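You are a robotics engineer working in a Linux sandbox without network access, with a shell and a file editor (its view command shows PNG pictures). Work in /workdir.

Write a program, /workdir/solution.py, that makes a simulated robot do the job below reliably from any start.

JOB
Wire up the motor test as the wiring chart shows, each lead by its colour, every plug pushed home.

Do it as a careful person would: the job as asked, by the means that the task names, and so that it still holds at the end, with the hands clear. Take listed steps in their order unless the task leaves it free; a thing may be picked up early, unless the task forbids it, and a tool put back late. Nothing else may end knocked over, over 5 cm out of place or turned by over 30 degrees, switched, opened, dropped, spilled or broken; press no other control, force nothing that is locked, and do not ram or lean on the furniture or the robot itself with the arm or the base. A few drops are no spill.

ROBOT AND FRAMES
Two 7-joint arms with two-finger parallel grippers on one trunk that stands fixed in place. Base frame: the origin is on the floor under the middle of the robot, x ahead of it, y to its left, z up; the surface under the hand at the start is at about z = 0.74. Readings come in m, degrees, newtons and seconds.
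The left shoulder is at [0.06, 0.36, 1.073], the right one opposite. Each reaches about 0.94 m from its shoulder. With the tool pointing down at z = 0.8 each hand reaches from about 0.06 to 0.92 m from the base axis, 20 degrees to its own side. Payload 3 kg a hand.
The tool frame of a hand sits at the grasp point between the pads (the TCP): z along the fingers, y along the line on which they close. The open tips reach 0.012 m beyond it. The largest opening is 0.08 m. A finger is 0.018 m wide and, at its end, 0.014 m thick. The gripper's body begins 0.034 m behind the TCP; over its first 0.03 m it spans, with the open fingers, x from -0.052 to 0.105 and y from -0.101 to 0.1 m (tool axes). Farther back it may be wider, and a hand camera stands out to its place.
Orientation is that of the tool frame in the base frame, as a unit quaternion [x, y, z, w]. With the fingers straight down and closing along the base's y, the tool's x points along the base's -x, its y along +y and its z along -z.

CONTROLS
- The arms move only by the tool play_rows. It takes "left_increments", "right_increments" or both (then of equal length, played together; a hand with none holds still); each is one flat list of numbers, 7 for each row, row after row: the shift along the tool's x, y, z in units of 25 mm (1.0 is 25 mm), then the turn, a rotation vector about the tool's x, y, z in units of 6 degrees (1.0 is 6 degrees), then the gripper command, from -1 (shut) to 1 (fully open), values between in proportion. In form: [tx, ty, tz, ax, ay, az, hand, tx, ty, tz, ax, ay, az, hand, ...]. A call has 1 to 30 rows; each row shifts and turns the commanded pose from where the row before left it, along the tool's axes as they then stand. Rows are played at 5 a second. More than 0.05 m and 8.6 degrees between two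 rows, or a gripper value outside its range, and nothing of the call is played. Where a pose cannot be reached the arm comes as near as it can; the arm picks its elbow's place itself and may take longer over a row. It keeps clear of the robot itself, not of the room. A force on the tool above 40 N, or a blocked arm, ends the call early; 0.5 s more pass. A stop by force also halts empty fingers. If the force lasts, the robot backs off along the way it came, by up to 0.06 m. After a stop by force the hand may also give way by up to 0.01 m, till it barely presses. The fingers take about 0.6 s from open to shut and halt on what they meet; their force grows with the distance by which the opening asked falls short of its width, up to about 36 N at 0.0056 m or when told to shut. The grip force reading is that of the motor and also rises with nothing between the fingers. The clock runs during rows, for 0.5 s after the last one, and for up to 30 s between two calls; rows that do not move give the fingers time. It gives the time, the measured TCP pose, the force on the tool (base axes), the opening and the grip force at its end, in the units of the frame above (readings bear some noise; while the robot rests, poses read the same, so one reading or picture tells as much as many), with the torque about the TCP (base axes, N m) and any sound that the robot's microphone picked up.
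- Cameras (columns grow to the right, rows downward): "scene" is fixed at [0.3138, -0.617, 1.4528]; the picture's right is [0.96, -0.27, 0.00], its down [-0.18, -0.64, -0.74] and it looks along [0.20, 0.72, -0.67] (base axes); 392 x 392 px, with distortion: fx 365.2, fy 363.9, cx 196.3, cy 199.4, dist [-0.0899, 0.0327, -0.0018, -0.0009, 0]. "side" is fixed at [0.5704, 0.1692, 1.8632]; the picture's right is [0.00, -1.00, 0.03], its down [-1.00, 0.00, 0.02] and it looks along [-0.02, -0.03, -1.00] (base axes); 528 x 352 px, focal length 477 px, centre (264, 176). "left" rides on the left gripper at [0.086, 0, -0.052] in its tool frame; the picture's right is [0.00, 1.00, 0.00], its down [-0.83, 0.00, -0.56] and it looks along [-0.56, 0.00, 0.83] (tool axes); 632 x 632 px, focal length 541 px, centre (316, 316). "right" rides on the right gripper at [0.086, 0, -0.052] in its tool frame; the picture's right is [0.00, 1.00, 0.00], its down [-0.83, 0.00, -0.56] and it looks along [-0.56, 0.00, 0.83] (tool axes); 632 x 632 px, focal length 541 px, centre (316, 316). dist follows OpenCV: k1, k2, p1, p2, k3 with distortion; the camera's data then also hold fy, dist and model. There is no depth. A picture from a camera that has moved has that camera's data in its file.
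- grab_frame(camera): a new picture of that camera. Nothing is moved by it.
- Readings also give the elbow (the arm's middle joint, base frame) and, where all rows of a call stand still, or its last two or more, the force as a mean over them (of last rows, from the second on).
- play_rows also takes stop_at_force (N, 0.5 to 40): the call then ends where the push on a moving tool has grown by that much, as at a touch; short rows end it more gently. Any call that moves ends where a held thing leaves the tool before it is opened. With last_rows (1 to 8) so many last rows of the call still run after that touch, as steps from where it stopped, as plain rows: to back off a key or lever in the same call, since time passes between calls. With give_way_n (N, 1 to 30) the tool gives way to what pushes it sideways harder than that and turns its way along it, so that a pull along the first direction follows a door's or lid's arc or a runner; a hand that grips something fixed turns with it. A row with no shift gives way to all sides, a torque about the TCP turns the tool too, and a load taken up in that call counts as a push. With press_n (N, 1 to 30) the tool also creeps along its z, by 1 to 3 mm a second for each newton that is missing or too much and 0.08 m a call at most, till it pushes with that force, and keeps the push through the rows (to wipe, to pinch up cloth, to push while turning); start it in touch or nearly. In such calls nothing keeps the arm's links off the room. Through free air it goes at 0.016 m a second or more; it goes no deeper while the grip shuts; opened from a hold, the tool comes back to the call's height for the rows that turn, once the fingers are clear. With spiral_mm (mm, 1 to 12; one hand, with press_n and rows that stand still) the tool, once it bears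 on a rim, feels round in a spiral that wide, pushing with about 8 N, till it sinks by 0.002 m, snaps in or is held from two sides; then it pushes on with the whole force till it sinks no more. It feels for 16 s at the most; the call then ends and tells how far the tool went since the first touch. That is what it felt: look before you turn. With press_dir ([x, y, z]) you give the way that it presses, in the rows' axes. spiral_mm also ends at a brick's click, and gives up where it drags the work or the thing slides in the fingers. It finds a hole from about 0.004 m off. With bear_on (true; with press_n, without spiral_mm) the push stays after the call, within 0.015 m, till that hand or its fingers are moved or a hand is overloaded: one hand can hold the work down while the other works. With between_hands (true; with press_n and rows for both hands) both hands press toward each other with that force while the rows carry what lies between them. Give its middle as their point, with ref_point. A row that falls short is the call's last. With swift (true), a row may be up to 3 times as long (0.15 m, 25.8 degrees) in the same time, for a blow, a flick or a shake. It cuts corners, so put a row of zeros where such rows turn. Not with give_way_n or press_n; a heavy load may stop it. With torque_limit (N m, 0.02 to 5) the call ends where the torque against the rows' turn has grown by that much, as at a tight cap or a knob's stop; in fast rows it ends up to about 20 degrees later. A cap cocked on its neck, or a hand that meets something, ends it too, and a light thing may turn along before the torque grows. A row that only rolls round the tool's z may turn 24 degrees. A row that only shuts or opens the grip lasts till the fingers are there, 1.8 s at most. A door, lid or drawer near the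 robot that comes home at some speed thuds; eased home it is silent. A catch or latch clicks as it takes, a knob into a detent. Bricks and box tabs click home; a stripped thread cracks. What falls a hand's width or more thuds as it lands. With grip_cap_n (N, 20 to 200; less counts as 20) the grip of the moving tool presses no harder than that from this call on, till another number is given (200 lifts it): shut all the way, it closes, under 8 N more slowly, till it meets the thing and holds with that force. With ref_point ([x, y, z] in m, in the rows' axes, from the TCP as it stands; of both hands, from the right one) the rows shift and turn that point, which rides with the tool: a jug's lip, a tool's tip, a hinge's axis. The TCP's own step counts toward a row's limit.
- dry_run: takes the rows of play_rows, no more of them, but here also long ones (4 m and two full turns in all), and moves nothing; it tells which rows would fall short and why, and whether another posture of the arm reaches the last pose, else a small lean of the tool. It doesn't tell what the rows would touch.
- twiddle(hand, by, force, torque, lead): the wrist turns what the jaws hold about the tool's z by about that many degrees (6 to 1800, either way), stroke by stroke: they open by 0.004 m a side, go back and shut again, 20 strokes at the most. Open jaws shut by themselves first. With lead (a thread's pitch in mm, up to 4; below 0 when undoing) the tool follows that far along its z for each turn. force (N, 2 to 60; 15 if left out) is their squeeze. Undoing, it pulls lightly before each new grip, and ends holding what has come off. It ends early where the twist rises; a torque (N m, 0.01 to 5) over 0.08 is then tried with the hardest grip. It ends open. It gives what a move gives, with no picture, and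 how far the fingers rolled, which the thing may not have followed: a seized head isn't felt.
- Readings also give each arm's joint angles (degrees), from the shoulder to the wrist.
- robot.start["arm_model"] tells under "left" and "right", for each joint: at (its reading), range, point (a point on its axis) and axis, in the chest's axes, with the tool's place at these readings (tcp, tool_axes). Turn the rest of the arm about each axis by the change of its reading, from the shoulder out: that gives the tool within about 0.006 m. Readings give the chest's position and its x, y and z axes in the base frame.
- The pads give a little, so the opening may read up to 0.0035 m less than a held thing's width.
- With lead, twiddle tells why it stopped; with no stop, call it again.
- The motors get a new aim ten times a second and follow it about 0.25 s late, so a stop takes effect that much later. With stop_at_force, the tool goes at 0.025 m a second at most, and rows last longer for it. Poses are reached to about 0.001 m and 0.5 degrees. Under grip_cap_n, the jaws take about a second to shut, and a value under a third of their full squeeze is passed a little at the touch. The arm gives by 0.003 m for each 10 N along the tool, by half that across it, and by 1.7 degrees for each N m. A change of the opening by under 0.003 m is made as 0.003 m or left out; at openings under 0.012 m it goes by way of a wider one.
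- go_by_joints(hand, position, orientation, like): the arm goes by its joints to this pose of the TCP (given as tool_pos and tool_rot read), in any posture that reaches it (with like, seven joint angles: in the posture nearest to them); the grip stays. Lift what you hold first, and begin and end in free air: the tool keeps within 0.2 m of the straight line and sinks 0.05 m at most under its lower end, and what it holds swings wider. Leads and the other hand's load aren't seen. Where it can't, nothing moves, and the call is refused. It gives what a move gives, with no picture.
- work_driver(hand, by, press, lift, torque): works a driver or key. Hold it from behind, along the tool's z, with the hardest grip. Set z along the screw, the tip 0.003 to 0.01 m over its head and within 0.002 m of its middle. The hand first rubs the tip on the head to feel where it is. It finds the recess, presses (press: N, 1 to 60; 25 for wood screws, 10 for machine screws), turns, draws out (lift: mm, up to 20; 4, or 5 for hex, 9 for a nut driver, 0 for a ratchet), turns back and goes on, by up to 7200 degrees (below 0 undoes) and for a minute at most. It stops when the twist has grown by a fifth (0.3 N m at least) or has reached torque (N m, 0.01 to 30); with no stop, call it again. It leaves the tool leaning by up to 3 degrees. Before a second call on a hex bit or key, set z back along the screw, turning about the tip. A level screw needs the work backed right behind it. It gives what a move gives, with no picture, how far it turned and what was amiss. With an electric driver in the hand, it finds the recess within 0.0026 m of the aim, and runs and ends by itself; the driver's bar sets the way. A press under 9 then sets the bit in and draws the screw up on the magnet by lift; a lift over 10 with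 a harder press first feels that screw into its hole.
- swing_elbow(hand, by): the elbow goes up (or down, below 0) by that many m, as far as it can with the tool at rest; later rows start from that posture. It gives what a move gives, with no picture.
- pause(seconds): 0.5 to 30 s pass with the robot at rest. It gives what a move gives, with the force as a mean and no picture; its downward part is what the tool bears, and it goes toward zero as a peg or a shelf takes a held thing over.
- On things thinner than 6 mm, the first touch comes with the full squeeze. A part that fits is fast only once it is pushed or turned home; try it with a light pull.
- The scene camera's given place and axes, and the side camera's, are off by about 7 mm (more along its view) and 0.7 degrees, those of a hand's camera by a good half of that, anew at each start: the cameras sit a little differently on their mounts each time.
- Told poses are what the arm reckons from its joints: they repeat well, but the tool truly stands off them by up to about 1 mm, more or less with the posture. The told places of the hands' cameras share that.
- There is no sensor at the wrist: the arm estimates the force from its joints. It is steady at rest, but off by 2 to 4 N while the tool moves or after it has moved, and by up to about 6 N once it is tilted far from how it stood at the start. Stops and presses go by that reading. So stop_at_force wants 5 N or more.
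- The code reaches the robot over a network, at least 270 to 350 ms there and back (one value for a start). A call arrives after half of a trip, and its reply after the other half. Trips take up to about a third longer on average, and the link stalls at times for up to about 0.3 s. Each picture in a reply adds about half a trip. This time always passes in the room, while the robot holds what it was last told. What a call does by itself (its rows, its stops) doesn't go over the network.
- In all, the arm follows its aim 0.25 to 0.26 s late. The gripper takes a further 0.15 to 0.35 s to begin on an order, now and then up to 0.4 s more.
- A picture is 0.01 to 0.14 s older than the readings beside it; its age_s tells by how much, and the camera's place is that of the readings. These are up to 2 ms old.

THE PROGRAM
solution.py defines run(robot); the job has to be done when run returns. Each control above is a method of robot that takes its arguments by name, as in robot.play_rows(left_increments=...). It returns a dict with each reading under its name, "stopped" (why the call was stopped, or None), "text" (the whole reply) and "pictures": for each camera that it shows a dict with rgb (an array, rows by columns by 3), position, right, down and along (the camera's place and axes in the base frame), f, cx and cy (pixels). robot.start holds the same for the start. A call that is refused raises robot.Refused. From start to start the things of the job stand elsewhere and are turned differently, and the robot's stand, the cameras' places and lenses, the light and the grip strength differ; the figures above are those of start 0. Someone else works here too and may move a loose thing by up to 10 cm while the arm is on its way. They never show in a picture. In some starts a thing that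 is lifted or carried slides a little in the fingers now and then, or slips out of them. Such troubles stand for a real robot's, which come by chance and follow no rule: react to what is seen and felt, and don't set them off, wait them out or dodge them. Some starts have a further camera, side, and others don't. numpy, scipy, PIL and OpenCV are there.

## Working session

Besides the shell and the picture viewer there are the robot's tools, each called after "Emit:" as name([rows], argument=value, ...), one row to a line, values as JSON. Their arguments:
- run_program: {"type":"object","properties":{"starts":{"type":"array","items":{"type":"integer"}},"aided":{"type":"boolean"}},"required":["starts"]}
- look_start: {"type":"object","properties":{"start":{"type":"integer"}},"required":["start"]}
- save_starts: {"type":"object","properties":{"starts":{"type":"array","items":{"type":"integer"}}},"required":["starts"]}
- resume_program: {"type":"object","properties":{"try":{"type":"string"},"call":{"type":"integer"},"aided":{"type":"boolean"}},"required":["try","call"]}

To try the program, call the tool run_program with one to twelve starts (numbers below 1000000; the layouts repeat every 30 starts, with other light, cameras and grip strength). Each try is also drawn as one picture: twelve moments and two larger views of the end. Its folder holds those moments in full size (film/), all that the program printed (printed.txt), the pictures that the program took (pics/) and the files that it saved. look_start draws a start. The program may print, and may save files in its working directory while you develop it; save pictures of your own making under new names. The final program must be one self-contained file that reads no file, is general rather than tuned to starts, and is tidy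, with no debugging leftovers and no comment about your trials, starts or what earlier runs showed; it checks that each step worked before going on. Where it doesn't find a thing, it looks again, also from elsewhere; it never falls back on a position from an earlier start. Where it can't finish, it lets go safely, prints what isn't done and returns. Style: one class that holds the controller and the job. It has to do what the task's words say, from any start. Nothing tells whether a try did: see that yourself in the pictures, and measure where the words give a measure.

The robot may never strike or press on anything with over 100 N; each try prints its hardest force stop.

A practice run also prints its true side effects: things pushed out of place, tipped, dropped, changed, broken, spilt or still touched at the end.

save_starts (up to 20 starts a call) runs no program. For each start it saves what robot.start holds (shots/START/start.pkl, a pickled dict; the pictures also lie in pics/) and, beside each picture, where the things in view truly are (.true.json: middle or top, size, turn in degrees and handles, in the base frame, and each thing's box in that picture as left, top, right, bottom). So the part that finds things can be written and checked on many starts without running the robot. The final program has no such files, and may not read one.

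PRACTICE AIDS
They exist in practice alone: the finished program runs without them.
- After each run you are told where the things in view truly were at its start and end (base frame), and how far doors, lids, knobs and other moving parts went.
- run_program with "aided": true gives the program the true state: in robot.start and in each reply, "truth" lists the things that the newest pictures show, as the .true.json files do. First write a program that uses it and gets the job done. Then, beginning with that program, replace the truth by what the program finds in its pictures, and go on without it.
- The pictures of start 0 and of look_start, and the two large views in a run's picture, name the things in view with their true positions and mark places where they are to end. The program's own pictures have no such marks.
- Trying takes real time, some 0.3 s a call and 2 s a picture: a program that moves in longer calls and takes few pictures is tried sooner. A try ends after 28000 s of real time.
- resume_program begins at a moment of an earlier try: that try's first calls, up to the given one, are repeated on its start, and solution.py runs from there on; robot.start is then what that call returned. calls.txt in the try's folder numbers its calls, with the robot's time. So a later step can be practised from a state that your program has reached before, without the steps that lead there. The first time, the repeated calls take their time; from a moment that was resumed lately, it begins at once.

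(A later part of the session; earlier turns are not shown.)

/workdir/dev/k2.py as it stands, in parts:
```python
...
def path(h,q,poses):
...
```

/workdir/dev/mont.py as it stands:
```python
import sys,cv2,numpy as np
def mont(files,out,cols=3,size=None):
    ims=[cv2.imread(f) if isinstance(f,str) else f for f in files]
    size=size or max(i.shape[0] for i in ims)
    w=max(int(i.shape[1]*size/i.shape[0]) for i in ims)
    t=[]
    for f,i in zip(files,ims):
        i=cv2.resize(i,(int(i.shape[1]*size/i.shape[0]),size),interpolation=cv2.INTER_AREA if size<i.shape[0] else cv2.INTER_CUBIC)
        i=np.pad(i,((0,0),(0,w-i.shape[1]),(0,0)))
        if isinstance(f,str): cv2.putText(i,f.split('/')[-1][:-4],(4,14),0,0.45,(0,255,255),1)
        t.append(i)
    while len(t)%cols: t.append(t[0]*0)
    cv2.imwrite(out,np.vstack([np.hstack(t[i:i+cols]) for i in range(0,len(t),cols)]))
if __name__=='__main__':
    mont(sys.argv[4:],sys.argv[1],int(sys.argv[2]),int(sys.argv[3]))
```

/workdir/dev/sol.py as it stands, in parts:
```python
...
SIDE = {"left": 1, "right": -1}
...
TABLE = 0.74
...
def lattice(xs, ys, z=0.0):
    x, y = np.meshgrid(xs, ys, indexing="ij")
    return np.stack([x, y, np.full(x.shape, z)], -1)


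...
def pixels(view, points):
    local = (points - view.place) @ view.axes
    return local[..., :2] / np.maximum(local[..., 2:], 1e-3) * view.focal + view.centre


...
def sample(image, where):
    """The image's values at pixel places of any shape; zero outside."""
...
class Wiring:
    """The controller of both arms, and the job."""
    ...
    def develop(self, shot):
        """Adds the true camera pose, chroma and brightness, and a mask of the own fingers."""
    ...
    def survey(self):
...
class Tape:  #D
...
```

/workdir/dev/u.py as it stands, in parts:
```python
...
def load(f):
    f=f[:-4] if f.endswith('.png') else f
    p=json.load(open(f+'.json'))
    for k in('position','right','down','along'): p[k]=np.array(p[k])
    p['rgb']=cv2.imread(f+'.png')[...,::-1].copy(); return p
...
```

Emit:
run_program(starts=[0,1,2,3,4,5,6,7,8,9], aided=true)

```text
start 0: the program ran to its end; ended at 20 s after 11 calls; force stops 0; side effects: none; picture: runs/013_start0/film.png
truly, at the start (base frame, m): red lead middle [0.726, 0.484, 0.742]; red plug middle [0.602, 0.433, 0.746], turned -59.0 degrees; red plug middle [0.623, 0.399, 0.746], turned -59.0 degrees; yellow lead middle [0.561, -0.293, 0.742]; yellow plug middle [0.443, -0.228, 0.746], turned -110.0 degrees; yellow plug middle [0.429, -0.266, 0.746], turned -110.0 degrees; blue lead middle [0.673, 0.565, 0.752]; blue plug middle [0.559, 0.538, 0.746], turned -76.0 degrees; blue plug middle [0.569, 0.499, 0.746], turned -76.0 degrees; black lead middle [0.733, -0.154, 0.742]; black plug middle [0.599, -0.154, 0.746], turned -81.0 degrees; black plug middle [0.605, -0.194, 0.746], turned -81.0 degrees; green lead middle [0.551, 0.154, 0.742]; green plug middle [0.44, 0.23, 0.746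], turned -116.0 degrees; green plug middle [0.423, 0.193, 0.746], turned -116.0 degrees; purple lead middle [0.667, -0.231, 0.742]
truly, at the end (base frame, m): red lead middle [0.726, 0.484, 0.742]; red plug middle [0.602, 0.433, 0.746], turned -59.0 degrees; red plug middle [0.623, 0.399, 0.746], turned -59.0 degrees; yellow lead middle [0.561, -0.293, 0.742]; yellow plug middle [0.443, -0.228, 0.746], turned -110.0 degrees; yellow plug middle [0.429, -0.266, 0.746], turned -110.0 degrees; blue lead middle [0.673, 0.565, 0.752]; blue plug middle [0.559, 0.538, 0.746], turned -76.0 degrees; blue plug middle [0.569, 0.499, 0.746], turned -76.0 degrees; black lead middle [0.733, -0.154, 0.742]; black plug middle [0.599, -0.154, 0.746], turned -81.0 degrees; black plug middle [0.605, -0.194, 0.746], turned -81.0 degrees; green lead middle [0.551, 0.154, 0.742]; green plug middle [0.44, 0.23, 0.746], turned -116.0 degrees; green plug middle [0.423, 0.193, 0.746], turned -116.0 degrees; purple lead middle [0.667, -0.231, 0.742]

start 1: the program ran to its end; ended at 19 s after 11 calls; force stops 0; side effects: none; picture: runs/013_start1/film.png
truly, at the start (base frame, m): red lead middle [0.563, 0.351, 0.742]; red plug middle [0.439, 0.302, 0.746], turned -60.0 degrees; red plug middle [0.459, 0.267, 0.746], turned -60.0 degrees; yellow lead middle [0.733, -0.451, 0.742]; yellow plug middle [0.631, -0.363, 0.746], turned -122.0 degrees; yellow plug middle [0.61, -0.396, 0.746], turned -122.0 degrees; blue lead middle [0.734, 0.477, 0.742]; blue plug middle [0.6, 0.472, 0.746], turned -79.0 degrees; blue plug middle [0.608, 0.433, 0.746], turned -79.0 degrees; black lead middle [0.595, -0.187, 0.742]; black plug middle [0.463, -0.161, 0.746],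 turned -92.0 degrees; black plug middle [0.462, -0.201, 0.746], turned -92.0 degrees; green lead middle [0.695, 0.21, 0.742]; green plug middle [0.585, 0.286, 0.746], turned -116.0 degrees; green plug middle [0.567, 0.25, 0.746], turned -116.0 degrees; purple lead middle [0.544, -0.293, 0.742]
truly, at the end (base frame, m): red lead middle [0.563, 0.351, 0.742]; red plug middle [0.439, 0.302, 0.746], turned -60.0 degrees; red plug middle [0.459, 0.267, 0.746], turned -60.0 degrees; yellow lead middle [0.733, -0.451, 0.742]; yellow plug middle [0.631, -0.363, 0.746], turned -122.0 degrees; yellow plug middle [0.61, -0.396, 0.746], turned -122.0 degrees; blue lead middle [0.734, 0.477, 0.742]; blue plug middle [0.6, 0.472, 0.746], turned -79.0 degrees; blue plug middle [0.608, 0.433, 0.746], turned -79.0 degrees; black lead middle [0.595, -0.187, 0.742]; black plug middle [0.463, -0.161, 0.746], turned -92.0 degrees; black plug middle [0.462, -0.201, 0.746], turned -92.0 degrees; green lead middle [0.695, 0.21, 0.742]; green plug middle [0.585, 0.286, 0.746], turned -116.0 degrees; green plug middle [0.567, 0.25, 0.746], turned -116.0 degrees; purple lead middle [0.544, -0.293, 0.742]

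start 2: the program ran to its end; ended at 22 s after 11 calls; force stops 0; side effects: none; picture: runs/013_start2/film.png
truly, at the start (base frame, m): red lead middle [0.844, 0.317, 0.743]; red plug middle [0.725, 0.366, 0.746], turned -116.0 degrees; red plug middle [0.708, 0.33, 0.746], turned -115.0 degrees; yellow lead middle [0.661, -0.34, 0.743]; yellow plug middle [0.531, -0.376, 0.746], turned -64.0 degrees; yellow plug middle [0.549, -0.412, 0.746], turned -67.0 degrees; blue lead middle [0.614, 0.292, 0.742]; blue plug middle [0.485, 0.327, 0.746], turned -97.0 degrees; blue plug middle [0.48, 0.287, 0.746], turned -97.0 degrees; black lead middle [0.587, -0.191, 0.742]; black plug middle [0.484, -0.105, 0.746], turned -121.0 degrees; black plug middle [0.463, -0.14, 0.746], turned -121.0 degrees; green lead middle [0.755, 0.297, 0.743]; green plug middle [0.62, 0.295, 0.746], turned -82.0 degrees; green plug middle [0.628, 0.256, 0.746], turned -78.0 degrees; purple lead middle [0.721, -0.309, 0.745]
truly, at the end (base frame, m): red lead middle [0.844, 0.317, 0.743]; red plug middle [0.725, 0.366, 0.746], turned -116.0 degrees; red plug middle [0.708, 0.33, 0.746], turned -115.0 degrees; yellow lead middle [0.661, -0.34, 0.743]; yellow plug middle [0.531, -0.376, 0.746], turned -64.0 degrees; yellow plug middle [0.549, -0.412, 0.746], turned -67.0 degrees; blue lead middle [0.614, 0.292, 0.742]; blue plug middle [0.485, 0.327, 0.746], turned -97.0 degrees; blue plug middle [0.48, 0.287, 0.746], turned -97.0 degrees; black lead middle [0.587, -0.191, 0.742]; black plug middle [0.484, -0.105, 0.746], turned -121.0 degrees; black plug middle [0.463, -0.14, 0.746], turned -121.0 degrees; green lead middle [0.755, 0.297, 0.743]; green plug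 middle [0.62, 0.295, 0.746], turned -82.0 degrees; green plug middle [0.628, 0.256, 0.746], turned -78.0 degrees; purple lead middle [0.721, -0.309, 0.745]

start 3: the program ran to its end; ended at 19 s after 11 calls; force stops 0; side effects: none; picture: runs/013_start3/film.png
truly, at the start (base frame, m): red lead middle [0.737, 0.339, 0.743]; red plug middle [0.604, 0.328, 0.746], turned -81.0 degrees; red plug middle [0.612, 0.289, 0.746], turned -77.0 degrees; yellow lead middle [0.63, -0.406, 0.742]; yellow plug middle [0.496, -0.414, 0.746], turned -78.0 degrees; yellow plug middle [0.504, -0.453, 0.746], turned -78.0 degrees; blue lead middle [0.654, 0.375, 0.743]; blue plug middle [0.519, 0.394, 0.746], turned -90.0 degrees; blue plug middle [0.524, 0.354, 0.746], turned -88.0 degrees; black lead middle [0.579, -0.244, 0.742]; black plug middle [0.447, -0.278, 0.746], turned -51.0 degrees; black plug middle [0.472, -0.309, 0.746], turned -51.0 degrees; green lead middle [0.614, 0.198, 0.742]; green plug middle [0.491, 0.234, 0.746], turned -109.0 degrees; green plug middle [0.477, 0.195, 0.746], turned -109.0 degrees; purple lead middle [0.739, -0.331, 0.742]
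truly, at the end (base frame, m): red lead middle [0.737, 0.339, 0.743]; red plug middle [0.604, 0.328, 0.746], turned -81.0 degrees; red plug middle [0.612, 0.289, 0.746], turned -77.0 degrees; yellow lead middle [0.63, -0.406, 0.742]; yellow plug middle [0.496, -0.414, 0.746], turned -78.0 degrees; yellow plug middle [0.504, -0.453, 0.746], turned -78.0 degrees; blue lead middle [0.654, 0.375, 0.743]; blue plug middle [0.519, 0.394, 0.746], turned -90.0 degrees; blue plug middle [0.524, 0.354, 0.746], turned -88.0 degrees; black lead middle [0.579, -0.244, 0.742]; black plug middle [0.447, -0.278, 0.746], turned -51.0 degrees; black plug middle [0.472, -0.309, 0.746], turned -51.0 degrees; green lead middle [0.614, 0.198, 0.742]; green plug middle [0.491, 0.234, 0.746], turned -109.0 degrees; green plug middle [0.477, 0.195, 0.746], turned -109.0 degrees; purple lead middle [0.739, -0.331, 0.742]

start 4: the program ran to its end; ended at 21 s after 11 calls; force stops 0; side effects: none; picture: runs/013_start4/film.png
truly, at the start (base frame, m): red lead middle [0.596, 0.24, 0.742]; red plug middle [0.48, 0.307, 0.746], turned -111.0 degrees; red plug middle [0.465, 0.269, 0.746], turned -112.0 degrees; yellow lead middle [0.641, -0.294, 0.742]; yellow plug middle [0.513, -0.246, 0.746], turned -85.0 degrees; yellow plug middle [0.516, -0.286, 0.746], turned -85.0 degrees; blue lead middle [0.643, 0.436, 0.743]; blue plug middle [0.542, 0.524, 0.746], turned -124.0 degrees; blue plug middle [0.521, 0.49, 0.746], turned -118.0 degrees; black lead middle [0.602, -0.12, 0.742]; black plug middle [0.467, -0.147, 0.746], turned -58.0 degrees; black plug middle [0.489, -0.182, 0.746], turned -58.0 degrees; green lead middle [0.674, 0.422, 0.744]; green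 plug middle [0.544, 0.389, 0.746], turned -68.0 degrees; green plug middle [0.557, 0.353, 0.746], turned -63.0 degrees; purple lead middle [0.786, -0.223, 0.742]
truly, at the end (base frame, m): red lead middle [0.596, 0.24, 0.742]; red plug middle [0.48, 0.307, 0.746], turned -111.0 degrees; red plug middle [0.465, 0.269, 0.746], turned -112.0 degrees; yellow lead middle [0.641, -0.294, 0.742]; yellow plug middle [0.513, -0.246, 0.746], turned -85.0 degrees; yellow plug middle [0.516, -0.286, 0.746], turned -85.0 degrees; blue lead middle [0.643, 0.436, 0.743]; blue plug middle [0.542, 0.524, 0.746], turned -124.0 degrees; blue plug middle [0.521, 0.49, 0.746], turned -118.0 degrees; black lead middle [0.602, -0.12, 0.742]; black plug middle [0.467, -0.147, 0.746], turned -58.0 degrees; black plug middle [0.489, -0.182, 0.746], turned -58.0 degrees; green lead middle [0.674, 0.422, 0.744]; green plug middle [0.544, 0.389, 0.746], turned -68.0 degrees; green plug middle [0.557, 0.353, 0.746], turned -63.0 degrees; purple lead middle [0.786, -0.223, 0.742]

start 5: the program ran to its end; ended at 20 s after 11 calls; force stops 0; side effects: none; picture: runs/013_start5/film.png
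truly, at the start (base frame, m): red lead middle [0.652, 0.225, 0.742]; red plug middle [0.522, 0.259, 0.746], turned -96.0 degrees; red plug middle [0.518, 0.219, 0.746], turned -96.0 degrees; yellow lead middle [0.595, -0.421, 0.742]; yellow plug middle [0.467, -0.38, 0.746], turned -99.0 degrees; yellow plug middle [0.461, -0.42, 0.746], turned -99.0 degrees; blue lead middle [0.704, 0.383, 0.742]; blue plug middle [0.569, 0.372, 0.746], turned -53.0 degrees; blue plug middle [0.593, 0.339, 0.746], turned -53.0 degrees; black lead middle [0.811, -0.327, 0.742]; black plug middle [0.68, -0.298, 0.746], turned -94.0 degrees; black plug middle [0.677, -0.338, 0.746], turned -94.0 degrees; green lead middle [0.574, 0.24, 0.746]; green plug middle [0.452, 0.194, 0.746], turned -63.0 degrees; green plug middle [0.471, 0.157, 0.746], turned -63.0 degrees; purple lead middle [0.831, -0.408, 0.742]
truly, at the end (base frame, m): red lead middle [0.652, 0.225, 0.742]; red plug middle [0.522, 0.259, 0.746], turned -96.0 degrees; red plug middle [0.518, 0.219, 0.746], turned -96.0 degrees; yellow lead middle [0.595, -0.421, 0.742]; yellow plug middle [0.467, -0.38, 0.746], turned -99.0 degrees; yellow plug middle [0.461, -0.42, 0.746], turned -99.0 degrees; blue lead middle [0.704, 0.383, 0.742]; blue plug middle [0.569, 0.372, 0.746], turned -53.0 degrees; blue plug middle [0.593, 0.339, 0.746], turned -53.0 degrees; black lead middle [0.811, -0.327, 0.742]; black plug middle [0.68, -0.298, 0.746], turned -94.0 degrees; black plug middle [0.677, -0.338, 0.746], turned -94.0 degrees; green lead middle [0.574, 0.24, 0.746]; green plug middle [0.452, 0.194, 0.746], turned -63.0 degrees; green plug middle [0.471, 0.157, 0.746], turned -63.0 degrees; purple lead middle [0.831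, -0.408, 0.742]

start 6: the program ran to its end; ended at 22 s after 11 calls; force stops 0; side effects: none; picture: runs/013_start6/film.png
truly, at the start (base frame, m): red lead middle [0.696, 0.452, 0.742]; red plug middle [0.568, 0.493, 0.746], turned -99.0 degrees; red plug middle [0.562, 0.453, 0.746], turned -99.0 degrees; yellow lead middle [0.584, -0.304, 0.742]; yellow plug middle [0.454, -0.273, 0.746], turned -95.0 degrees; yellow plug middle [0.45, -0.313, 0.746], turned -95.0 degrees; blue lead middle [0.557, 0.562, 0.742]; blue plug middle [0.424, 0.582, 0.746], turned -90.0 degrees; blue plug middle [0.424, 0.542, 0.746], turned -90.0 degrees; black lead middle [0.672, -0.212, 0.742]; black plug middle [0.583, -0.112, 0.746], turned -130.0 degrees; black plug middle [0.557, -0.143, 0.746], turned -130.0 degrees; green lead middle [0.477, 0.378, 0.742]; green plug middle [0.344, 0.348, 0.746], turned -59.0 degrees; green plug middle [0.365, 0.313, 0.746], turned -59.0 degrees; purple lead middle [0.532, -0.109, 0.745]
truly, at the end (base frame, m): red lead middle [0.696, 0.452, 0.742]; red plug middle [0.568, 0.493, 0.746], turned -99.0 degrees; red plug middle [0.562, 0.453, 0.746], turned -99.0 degrees; yellow lead middle [0.584, -0.304, 0.742]; yellow plug middle [0.454, -0.273, 0.746], turned -95.0 degrees; yellow plug middle [0.45, -0.313, 0.746], turned -95.0 degrees; blue lead middle [0.557, 0.562, 0.742]; blue plug middle [0.424, 0.582, 0.746], turned -90.0 degrees; blue plug middle [0.424, 0.542, 0.746], turned -90.0 degrees; black lead middle [0.672, -0.212, 0.742]; black plug middle [0.583, -0.112, 0.746], turned -130.0 degrees; black plug middle [0.557, -0.143, 0.746], turned -130.0 degrees; green lead middle [0.477, 0.378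, 0.742]; purple lead middle [0.532, -0.109, 0.745]; purple plug middle [0.401, -0.144, 0.746], turned -60.0 degrees; purple plug middle [0.421, -0.179, 0.746], turned -60.0 degrees

start 7: the program ran to its end; ended at 21 s after 11 calls; force stops 0; side effects: none; picture: runs/013_start7/film.png
truly, at the start (base frame, m): red lead middle [0.596, 0.38, 0.742]; red plug middle [0.468, 0.339, 0.746], turned -64.0 degrees; red plug middle [0.486, 0.303, 0.746], turned -64.0 degrees; yellow lead middle [0.692, -0.356, 0.743]; yellow plug middle [0.558, -0.34, 0.746], turned -87.0 degrees; yellow plug middle [0.56, -0.38, 0.746], turned -87.0 degrees; blue lead middle [0.627, 0.456, 0.742]; blue plug middle [0.494, 0.427, 0.746], turned -61.0 degrees; blue plug middle [0.514, 0.393, 0.746], turned -61.0 degrees; black lead middle [0.618, -0.284, 0.742]; black plug middle [0.498, -0.223, 0.746], turned -108.0 degrees; black plug middle [0.485, -0.261, 0.746], turned -108.0 degrees; green lead middle [0.609, 0.149, 0.742]; green plug middle [0.504, 0.233, 0.746], turned -120.0 degrees; green plug middle [0.484, 0.198, 0.746], turned -120.0 degrees; purple lead middle [0.78, -0.344, 0.743]
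truly, at the end (base frame, m): red lead middle [0.596, 0.38, 0.742]; red plug middle [0.468, 0.339, 0.746], turned -64.0 degrees; red plug middle [0.486, 0.303, 0.746], turned -64.0 degrees; yellow lead middle [0.692, -0.356, 0.743]; yellow plug middle [0.558, -0.34, 0.746], turned -87.0 degrees; yellow plug middle [0.56, -0.38, 0.746], turned -87.0 degrees; blue lead middle [0.627, 0.456, 0.742]; blue plug middle [0.494, 0.427, 0.746], turned -61.0 degrees; blue plug middle [0.514, 0.393, 0.746], turned -61.0 degrees; black lead middle [0.618, -0.284, 0.742]; black plug middle [0.498, -0.223, 0.746], turned -108.0 degrees; black plug middle [0.485, -0.261, 0.746], turned -108.0 degrees; green lead middle [0.609, 0.149, 0.742]; green plug middle [0.504, 0.233, 0.746], turned -120.0 degrees; green plug middle [0.484, 0.198, 0.746], turned -120.0 degrees; purple lead middle [0.78, -0.344, 0.743]

start 8: the program ran to its end; ended at 21 s after 11 calls; force stops 0; side effects: none; picture: runs/013_start8/film.png
truly, at the start (base frame, m): red lead middle [0.689, 0.355, 0.742]; red plug middle [0.558, 0.38, 0.746], turned -92.0 degrees; red plug middle [0.556, 0.34, 0.746], turned -92.0 degrees; yellow lead middle [0.524, -0.381, 0.742]; yellow plug middle [0.407, -0.317, 0.746], turned -110.0 degrees; yellow plug middle [0.393, -0.354, 0.746], turned -110.0 degrees; blue lead middle [0.526, 0.394, 0.742]; blue plug middle [0.402, 0.376, 0.746], turned -89.0 degrees; blue plug middle [0.402, 0.336, 0.746], turned -89.0 degrees; black lead middle [0.634, -0.236, 0.743]; black plug middle [0.505, -0.197, 0.746], turned -98.0 degrees; black plug middle [0.5, -0.237, 0.746], turned -98.0 degrees; green lead middle [0.548, 0.28, 0.742]; green plug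 middle [0.414, 0.294, 0.746], turned -88.0 degrees; green plug middle [0.416, 0.254, 0.746], turned -88.0 degrees; purple lead middle [0.505, -0.192, 0.742]
truly, at the end (base frame, m): red lead middle [0.689, 0.355, 0.742]; red plug middle [0.558, 0.38, 0.746], turned -92.0 degrees; red plug middle [0.556, 0.34, 0.746], turned -92.0 degrees; yellow lead middle [0.524, -0.381, 0.742]; yellow plug middle [0.407, -0.317, 0.746], turned -110.0 degrees; yellow plug middle [0.393, -0.354, 0.746], turned -110.0 degrees; blue lead middle [0.526, 0.394, 0.742]; blue plug middle [0.402, 0.376, 0.746], turned -89.0 degrees; blue plug middle [0.402, 0.336, 0.746], turned -89.0 degrees; black lead middle [0.634, -0.236, 0.743]; black plug middle [0.505, -0.197, 0.746], turned -98.0 degrees; black plug middle [0.5, -0.237, 0.746], turned -98.0 degrees; green lead middle [0.548, 0.28, 0.742]; green plug middle [0.414, 0.294, 0.746], turned -88.0 degrees; green plug middle [0.416, 0.254, 0.746], turned -88.0 degrees; purple lead middle [0.505, -0.192, 0.742]

start 9: the program ran to its end; ended at 22 s after 11 calls; force stops 0; side effects: none; picture: runs/013_start9/film.png
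truly, at the start (base frame, m): red lead middle [0.576, 0.254, 0.743]; red plug middle [0.425, 0.257, 0.746], turned -82.0 degrees; red plug middle [0.467, 0.225, 0.746], turned -94.0 degrees; yellow lead middle [0.626, -0.419, 0.744]; yellow plug middle [0.493, -0.453, 0.746], turned -70.0 degrees; yellow plug middle [0.515, -0.489, 0.746], turned -72.0 degrees; blue lead middle [0.776, 0.305, 0.742]; blue plug middle [0.647, 0.34, 0.746], turned -97.0 degrees; blue plug middle [0.643, 0.301, 0.746], turned -97.0 degrees; black lead middle [0.71, -0.345, 0.743]; black plug middle [0.582, -0.287, 0.746], turned -107.0 degrees; black plug middle [0.583, -0.328, 0.746], turned -107.0 degrees; green lead middle [0.543, 0.192, 0.742]; green plug middle [0.415, 0.166, 0.746], turned -76.0 degrees; green plug middle [0.424, 0.126, 0.746], turned -67.0 degrees; purple lead middle [0.569, -0.4, 0.744]
truly, at the end (base frame, m): red lead middle [0.576, 0.254, 0.743]; red plug middle [0.425, 0.257, 0.746], turned -82.0 degrees; red plug middle [0.467, 0.225, 0.746], turned -94.0 degrees; yellow lead middle [0.626, -0.419, 0.744]; yellow plug middle [0.493, -0.453, 0.746], turned -70.0 degrees; yellow plug middle [0.515, -0.489, 0.746], turned -72.0 degrees; blue lead middle [0.776, 0.305, 0.742]; blue plug middle [0.647, 0.34, 0.746], turned -97.0 degrees; blue plug middle [0.643, 0.301, 0.746], turned -97.0 degrees; black lead middle [0.71, -0.345, 0.743]; black plug middle [0.582, -0.287, 0.746], turned -107.0 degrees; black plug middle [0.583, -0.328, 0.746], turned -107.0 degrees; green lead middle [0.543, 0.192, 0.742]; green plug middle [0.415, 0.166, 0.746], turned -76.0 degrees; green plug middle [0.424, 0.126, 0.746], turned -67.0 degrees; purple lead middle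 [0.569, -0.4, 0.744]
```

```bash
cd /workdir; grep -h 'calibrate' runs/013_start*/log.txt | awk '{print $(NF-8), $(NF-9)}' | head -0; grep -h 'calibrate' runs/013_start*/log.txt | sed 's/.*calibrate//; s/\] \[.*//' | tr '\n' ';' | tr -s ' '; grep -h "{'black" runs/013_start*/log.txt | cut -c9- | sort | uniq -c | cut -c1-150; grep -h STOP runs/013_start*/log.txt | head -3; cat > dev/h.py <<'E'
import sys; sys.path.insert(0,'/workdir/dev')
import sol
from sol import *
from mont import mont
def quiet(): sol.note=lambda *a:None
def surveyed(run):
    f='/workdir/runs/%s/w.pkl'%run
    w=Wiring(Tape(None,'/workdir/runs/'+run,9999))
    if os.path.exists(f):
        d=pickle.load(open(f,'rb')); w.cameras,w.boxes,w.chart=d[:3]; w.overview=[w.develop(s) for s in shots(run)[:6]]
    else:
        w.survey(); pickle.dump((w.cameras,w.boxes,w.chart),open(f,'wb'))
    return w
def tape(run):
    f=open('/workdir/runs/%s/tape.pkl'%run,'rb'); o=[]
    try:
        while 1: o.append(pickle.load(f))
    except Exception: return o
def shots(run,only=None):
    o=[]
    for n,(name,kw,r) in enumerate(tape(run)):
        if isinstance(r,str): continue
        if name!='grab_frame': st=r; continue
        h=kw['camera']; p=r['pictures'][h]
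        if only is not None and n not in only or h not in SIDE: continue
        o.append(Thing(n=n,hand=h,rgb=cv2.imdecode(p['rgb'],1).astype('f4'),focal=p['f'],centre=np.array([p['cx'],p['cy']])-0.5,place=np.array(p['position']),axes=np.array([p[k] for k in('right','down','along')]).T,tool=np.array(st[h+'_tool_pos']),tool_axes=Rotation.from_quat(st[h+'_tool_rot']).as_matrix(),width=st[h+'_opening'],truth=r.get('truth')))
    return o
def topview(views,res=0.002,z=TABLE):
    G=lattice(np.arange(0.95,0.2,-res),np.arange(0.75,-0.65,-res),z); m=0;c=1e-6
    for v in views:
        wh=pixels(v,G); wt=sample(v.free,wh)[...,None]*np.exp(-((wh-v.centre)**2).sum(2,keepdims=True)/90**2).astype('f8')*1e20
        m=m+wt*sample(v.rgb,wh)*400/np.median(v.rgb.sum(2)); c=c+wt
    return np.clip(m/c,0,255).astype('u1')[...,::-1].copy(),G
E
python3 - <<'E'
import sys; sys.path.insert(0,'/workdir/dev')
from h import *
quiet()
ims=[topview(surveyed('013_start%d'%s).overview)[0] for s in range(10)]
mont(ims,'/workdir/v/a.png',3,350)
E
```

```text
 left [-2.02 -1.44 -1.86 -0.01] 0.43 [1.03 0.99 0.97; right [-0. -1.28 -4.88 -0.23] 0.41 [1.02 1. 0.98; left [-0.91 -0.59 4.74 -0.04] 0.4 [1.01 1. 0.99; right [ 6.32 -1.02 3.92 0.47] 0.39 [1.01 1.01 0.98; left [ 2.97 3.75 -5.35 0.11] 0.4 [1. 1.01 1. ; right [ 0.37 -0.24 -0.79 0.49] 0.44 [1.01 1.01 0.98; left [ 3.12 -0.17 4.24 -0.22] 0.4 [0.98 0.99 1.02; right [-2.94 0.02 -3.85 -0.01] 0.4 [1.04 0.99 0.98; left [-2.74 0.59 0.69 -0.11] 0.4 [1.06 0.99 0.95; right [-3.54 -1.33 0.71 0.55] 0.41 [1.04 1. 0.96; left [-0.83 -0.04 2.36 -0.15] 0.4 [0.97 1. 1.03; right [-0.64 0.33 -3.84 -0.05] 0.41 [1.02 0.99 0.99; left [ 3.22 1.13 -5.94 -0.13] 0.44 [0.97 1. 1.03; right [-1.33 5.3 5.83 -0.29] 0.39 [0.96 1.02 1.02; left [ 3.25 3.96 3.55 -0.6 ] 0.42 [0.97 1.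 1.04; right [ 0.21 0.28 -0. 0.21] 0.41 [0.99 1.01 1. ; left [ 3.99 -0.58 -2.98 -0.38] 0.4 [0.98 0.99 1.03; right [-0.55 3.98 -3.36 0.21] 0.43 [0.97 0.99 1.04; left [-6.29 -4.31 2.03 -0.31] 0.35 [1.03 0.98 0.99; right [ 2.74 4.76 -2.27 0.04] 0.43 [1.01 0.99 1. ;     10  {'black': ['supply NEG', 'stand A'], 'red': ['supply POS', 'switch IN'], 'yellow': ['switch OUT', 'ammeter POS'], 'blue': ['ammeter NEG', 'st
```

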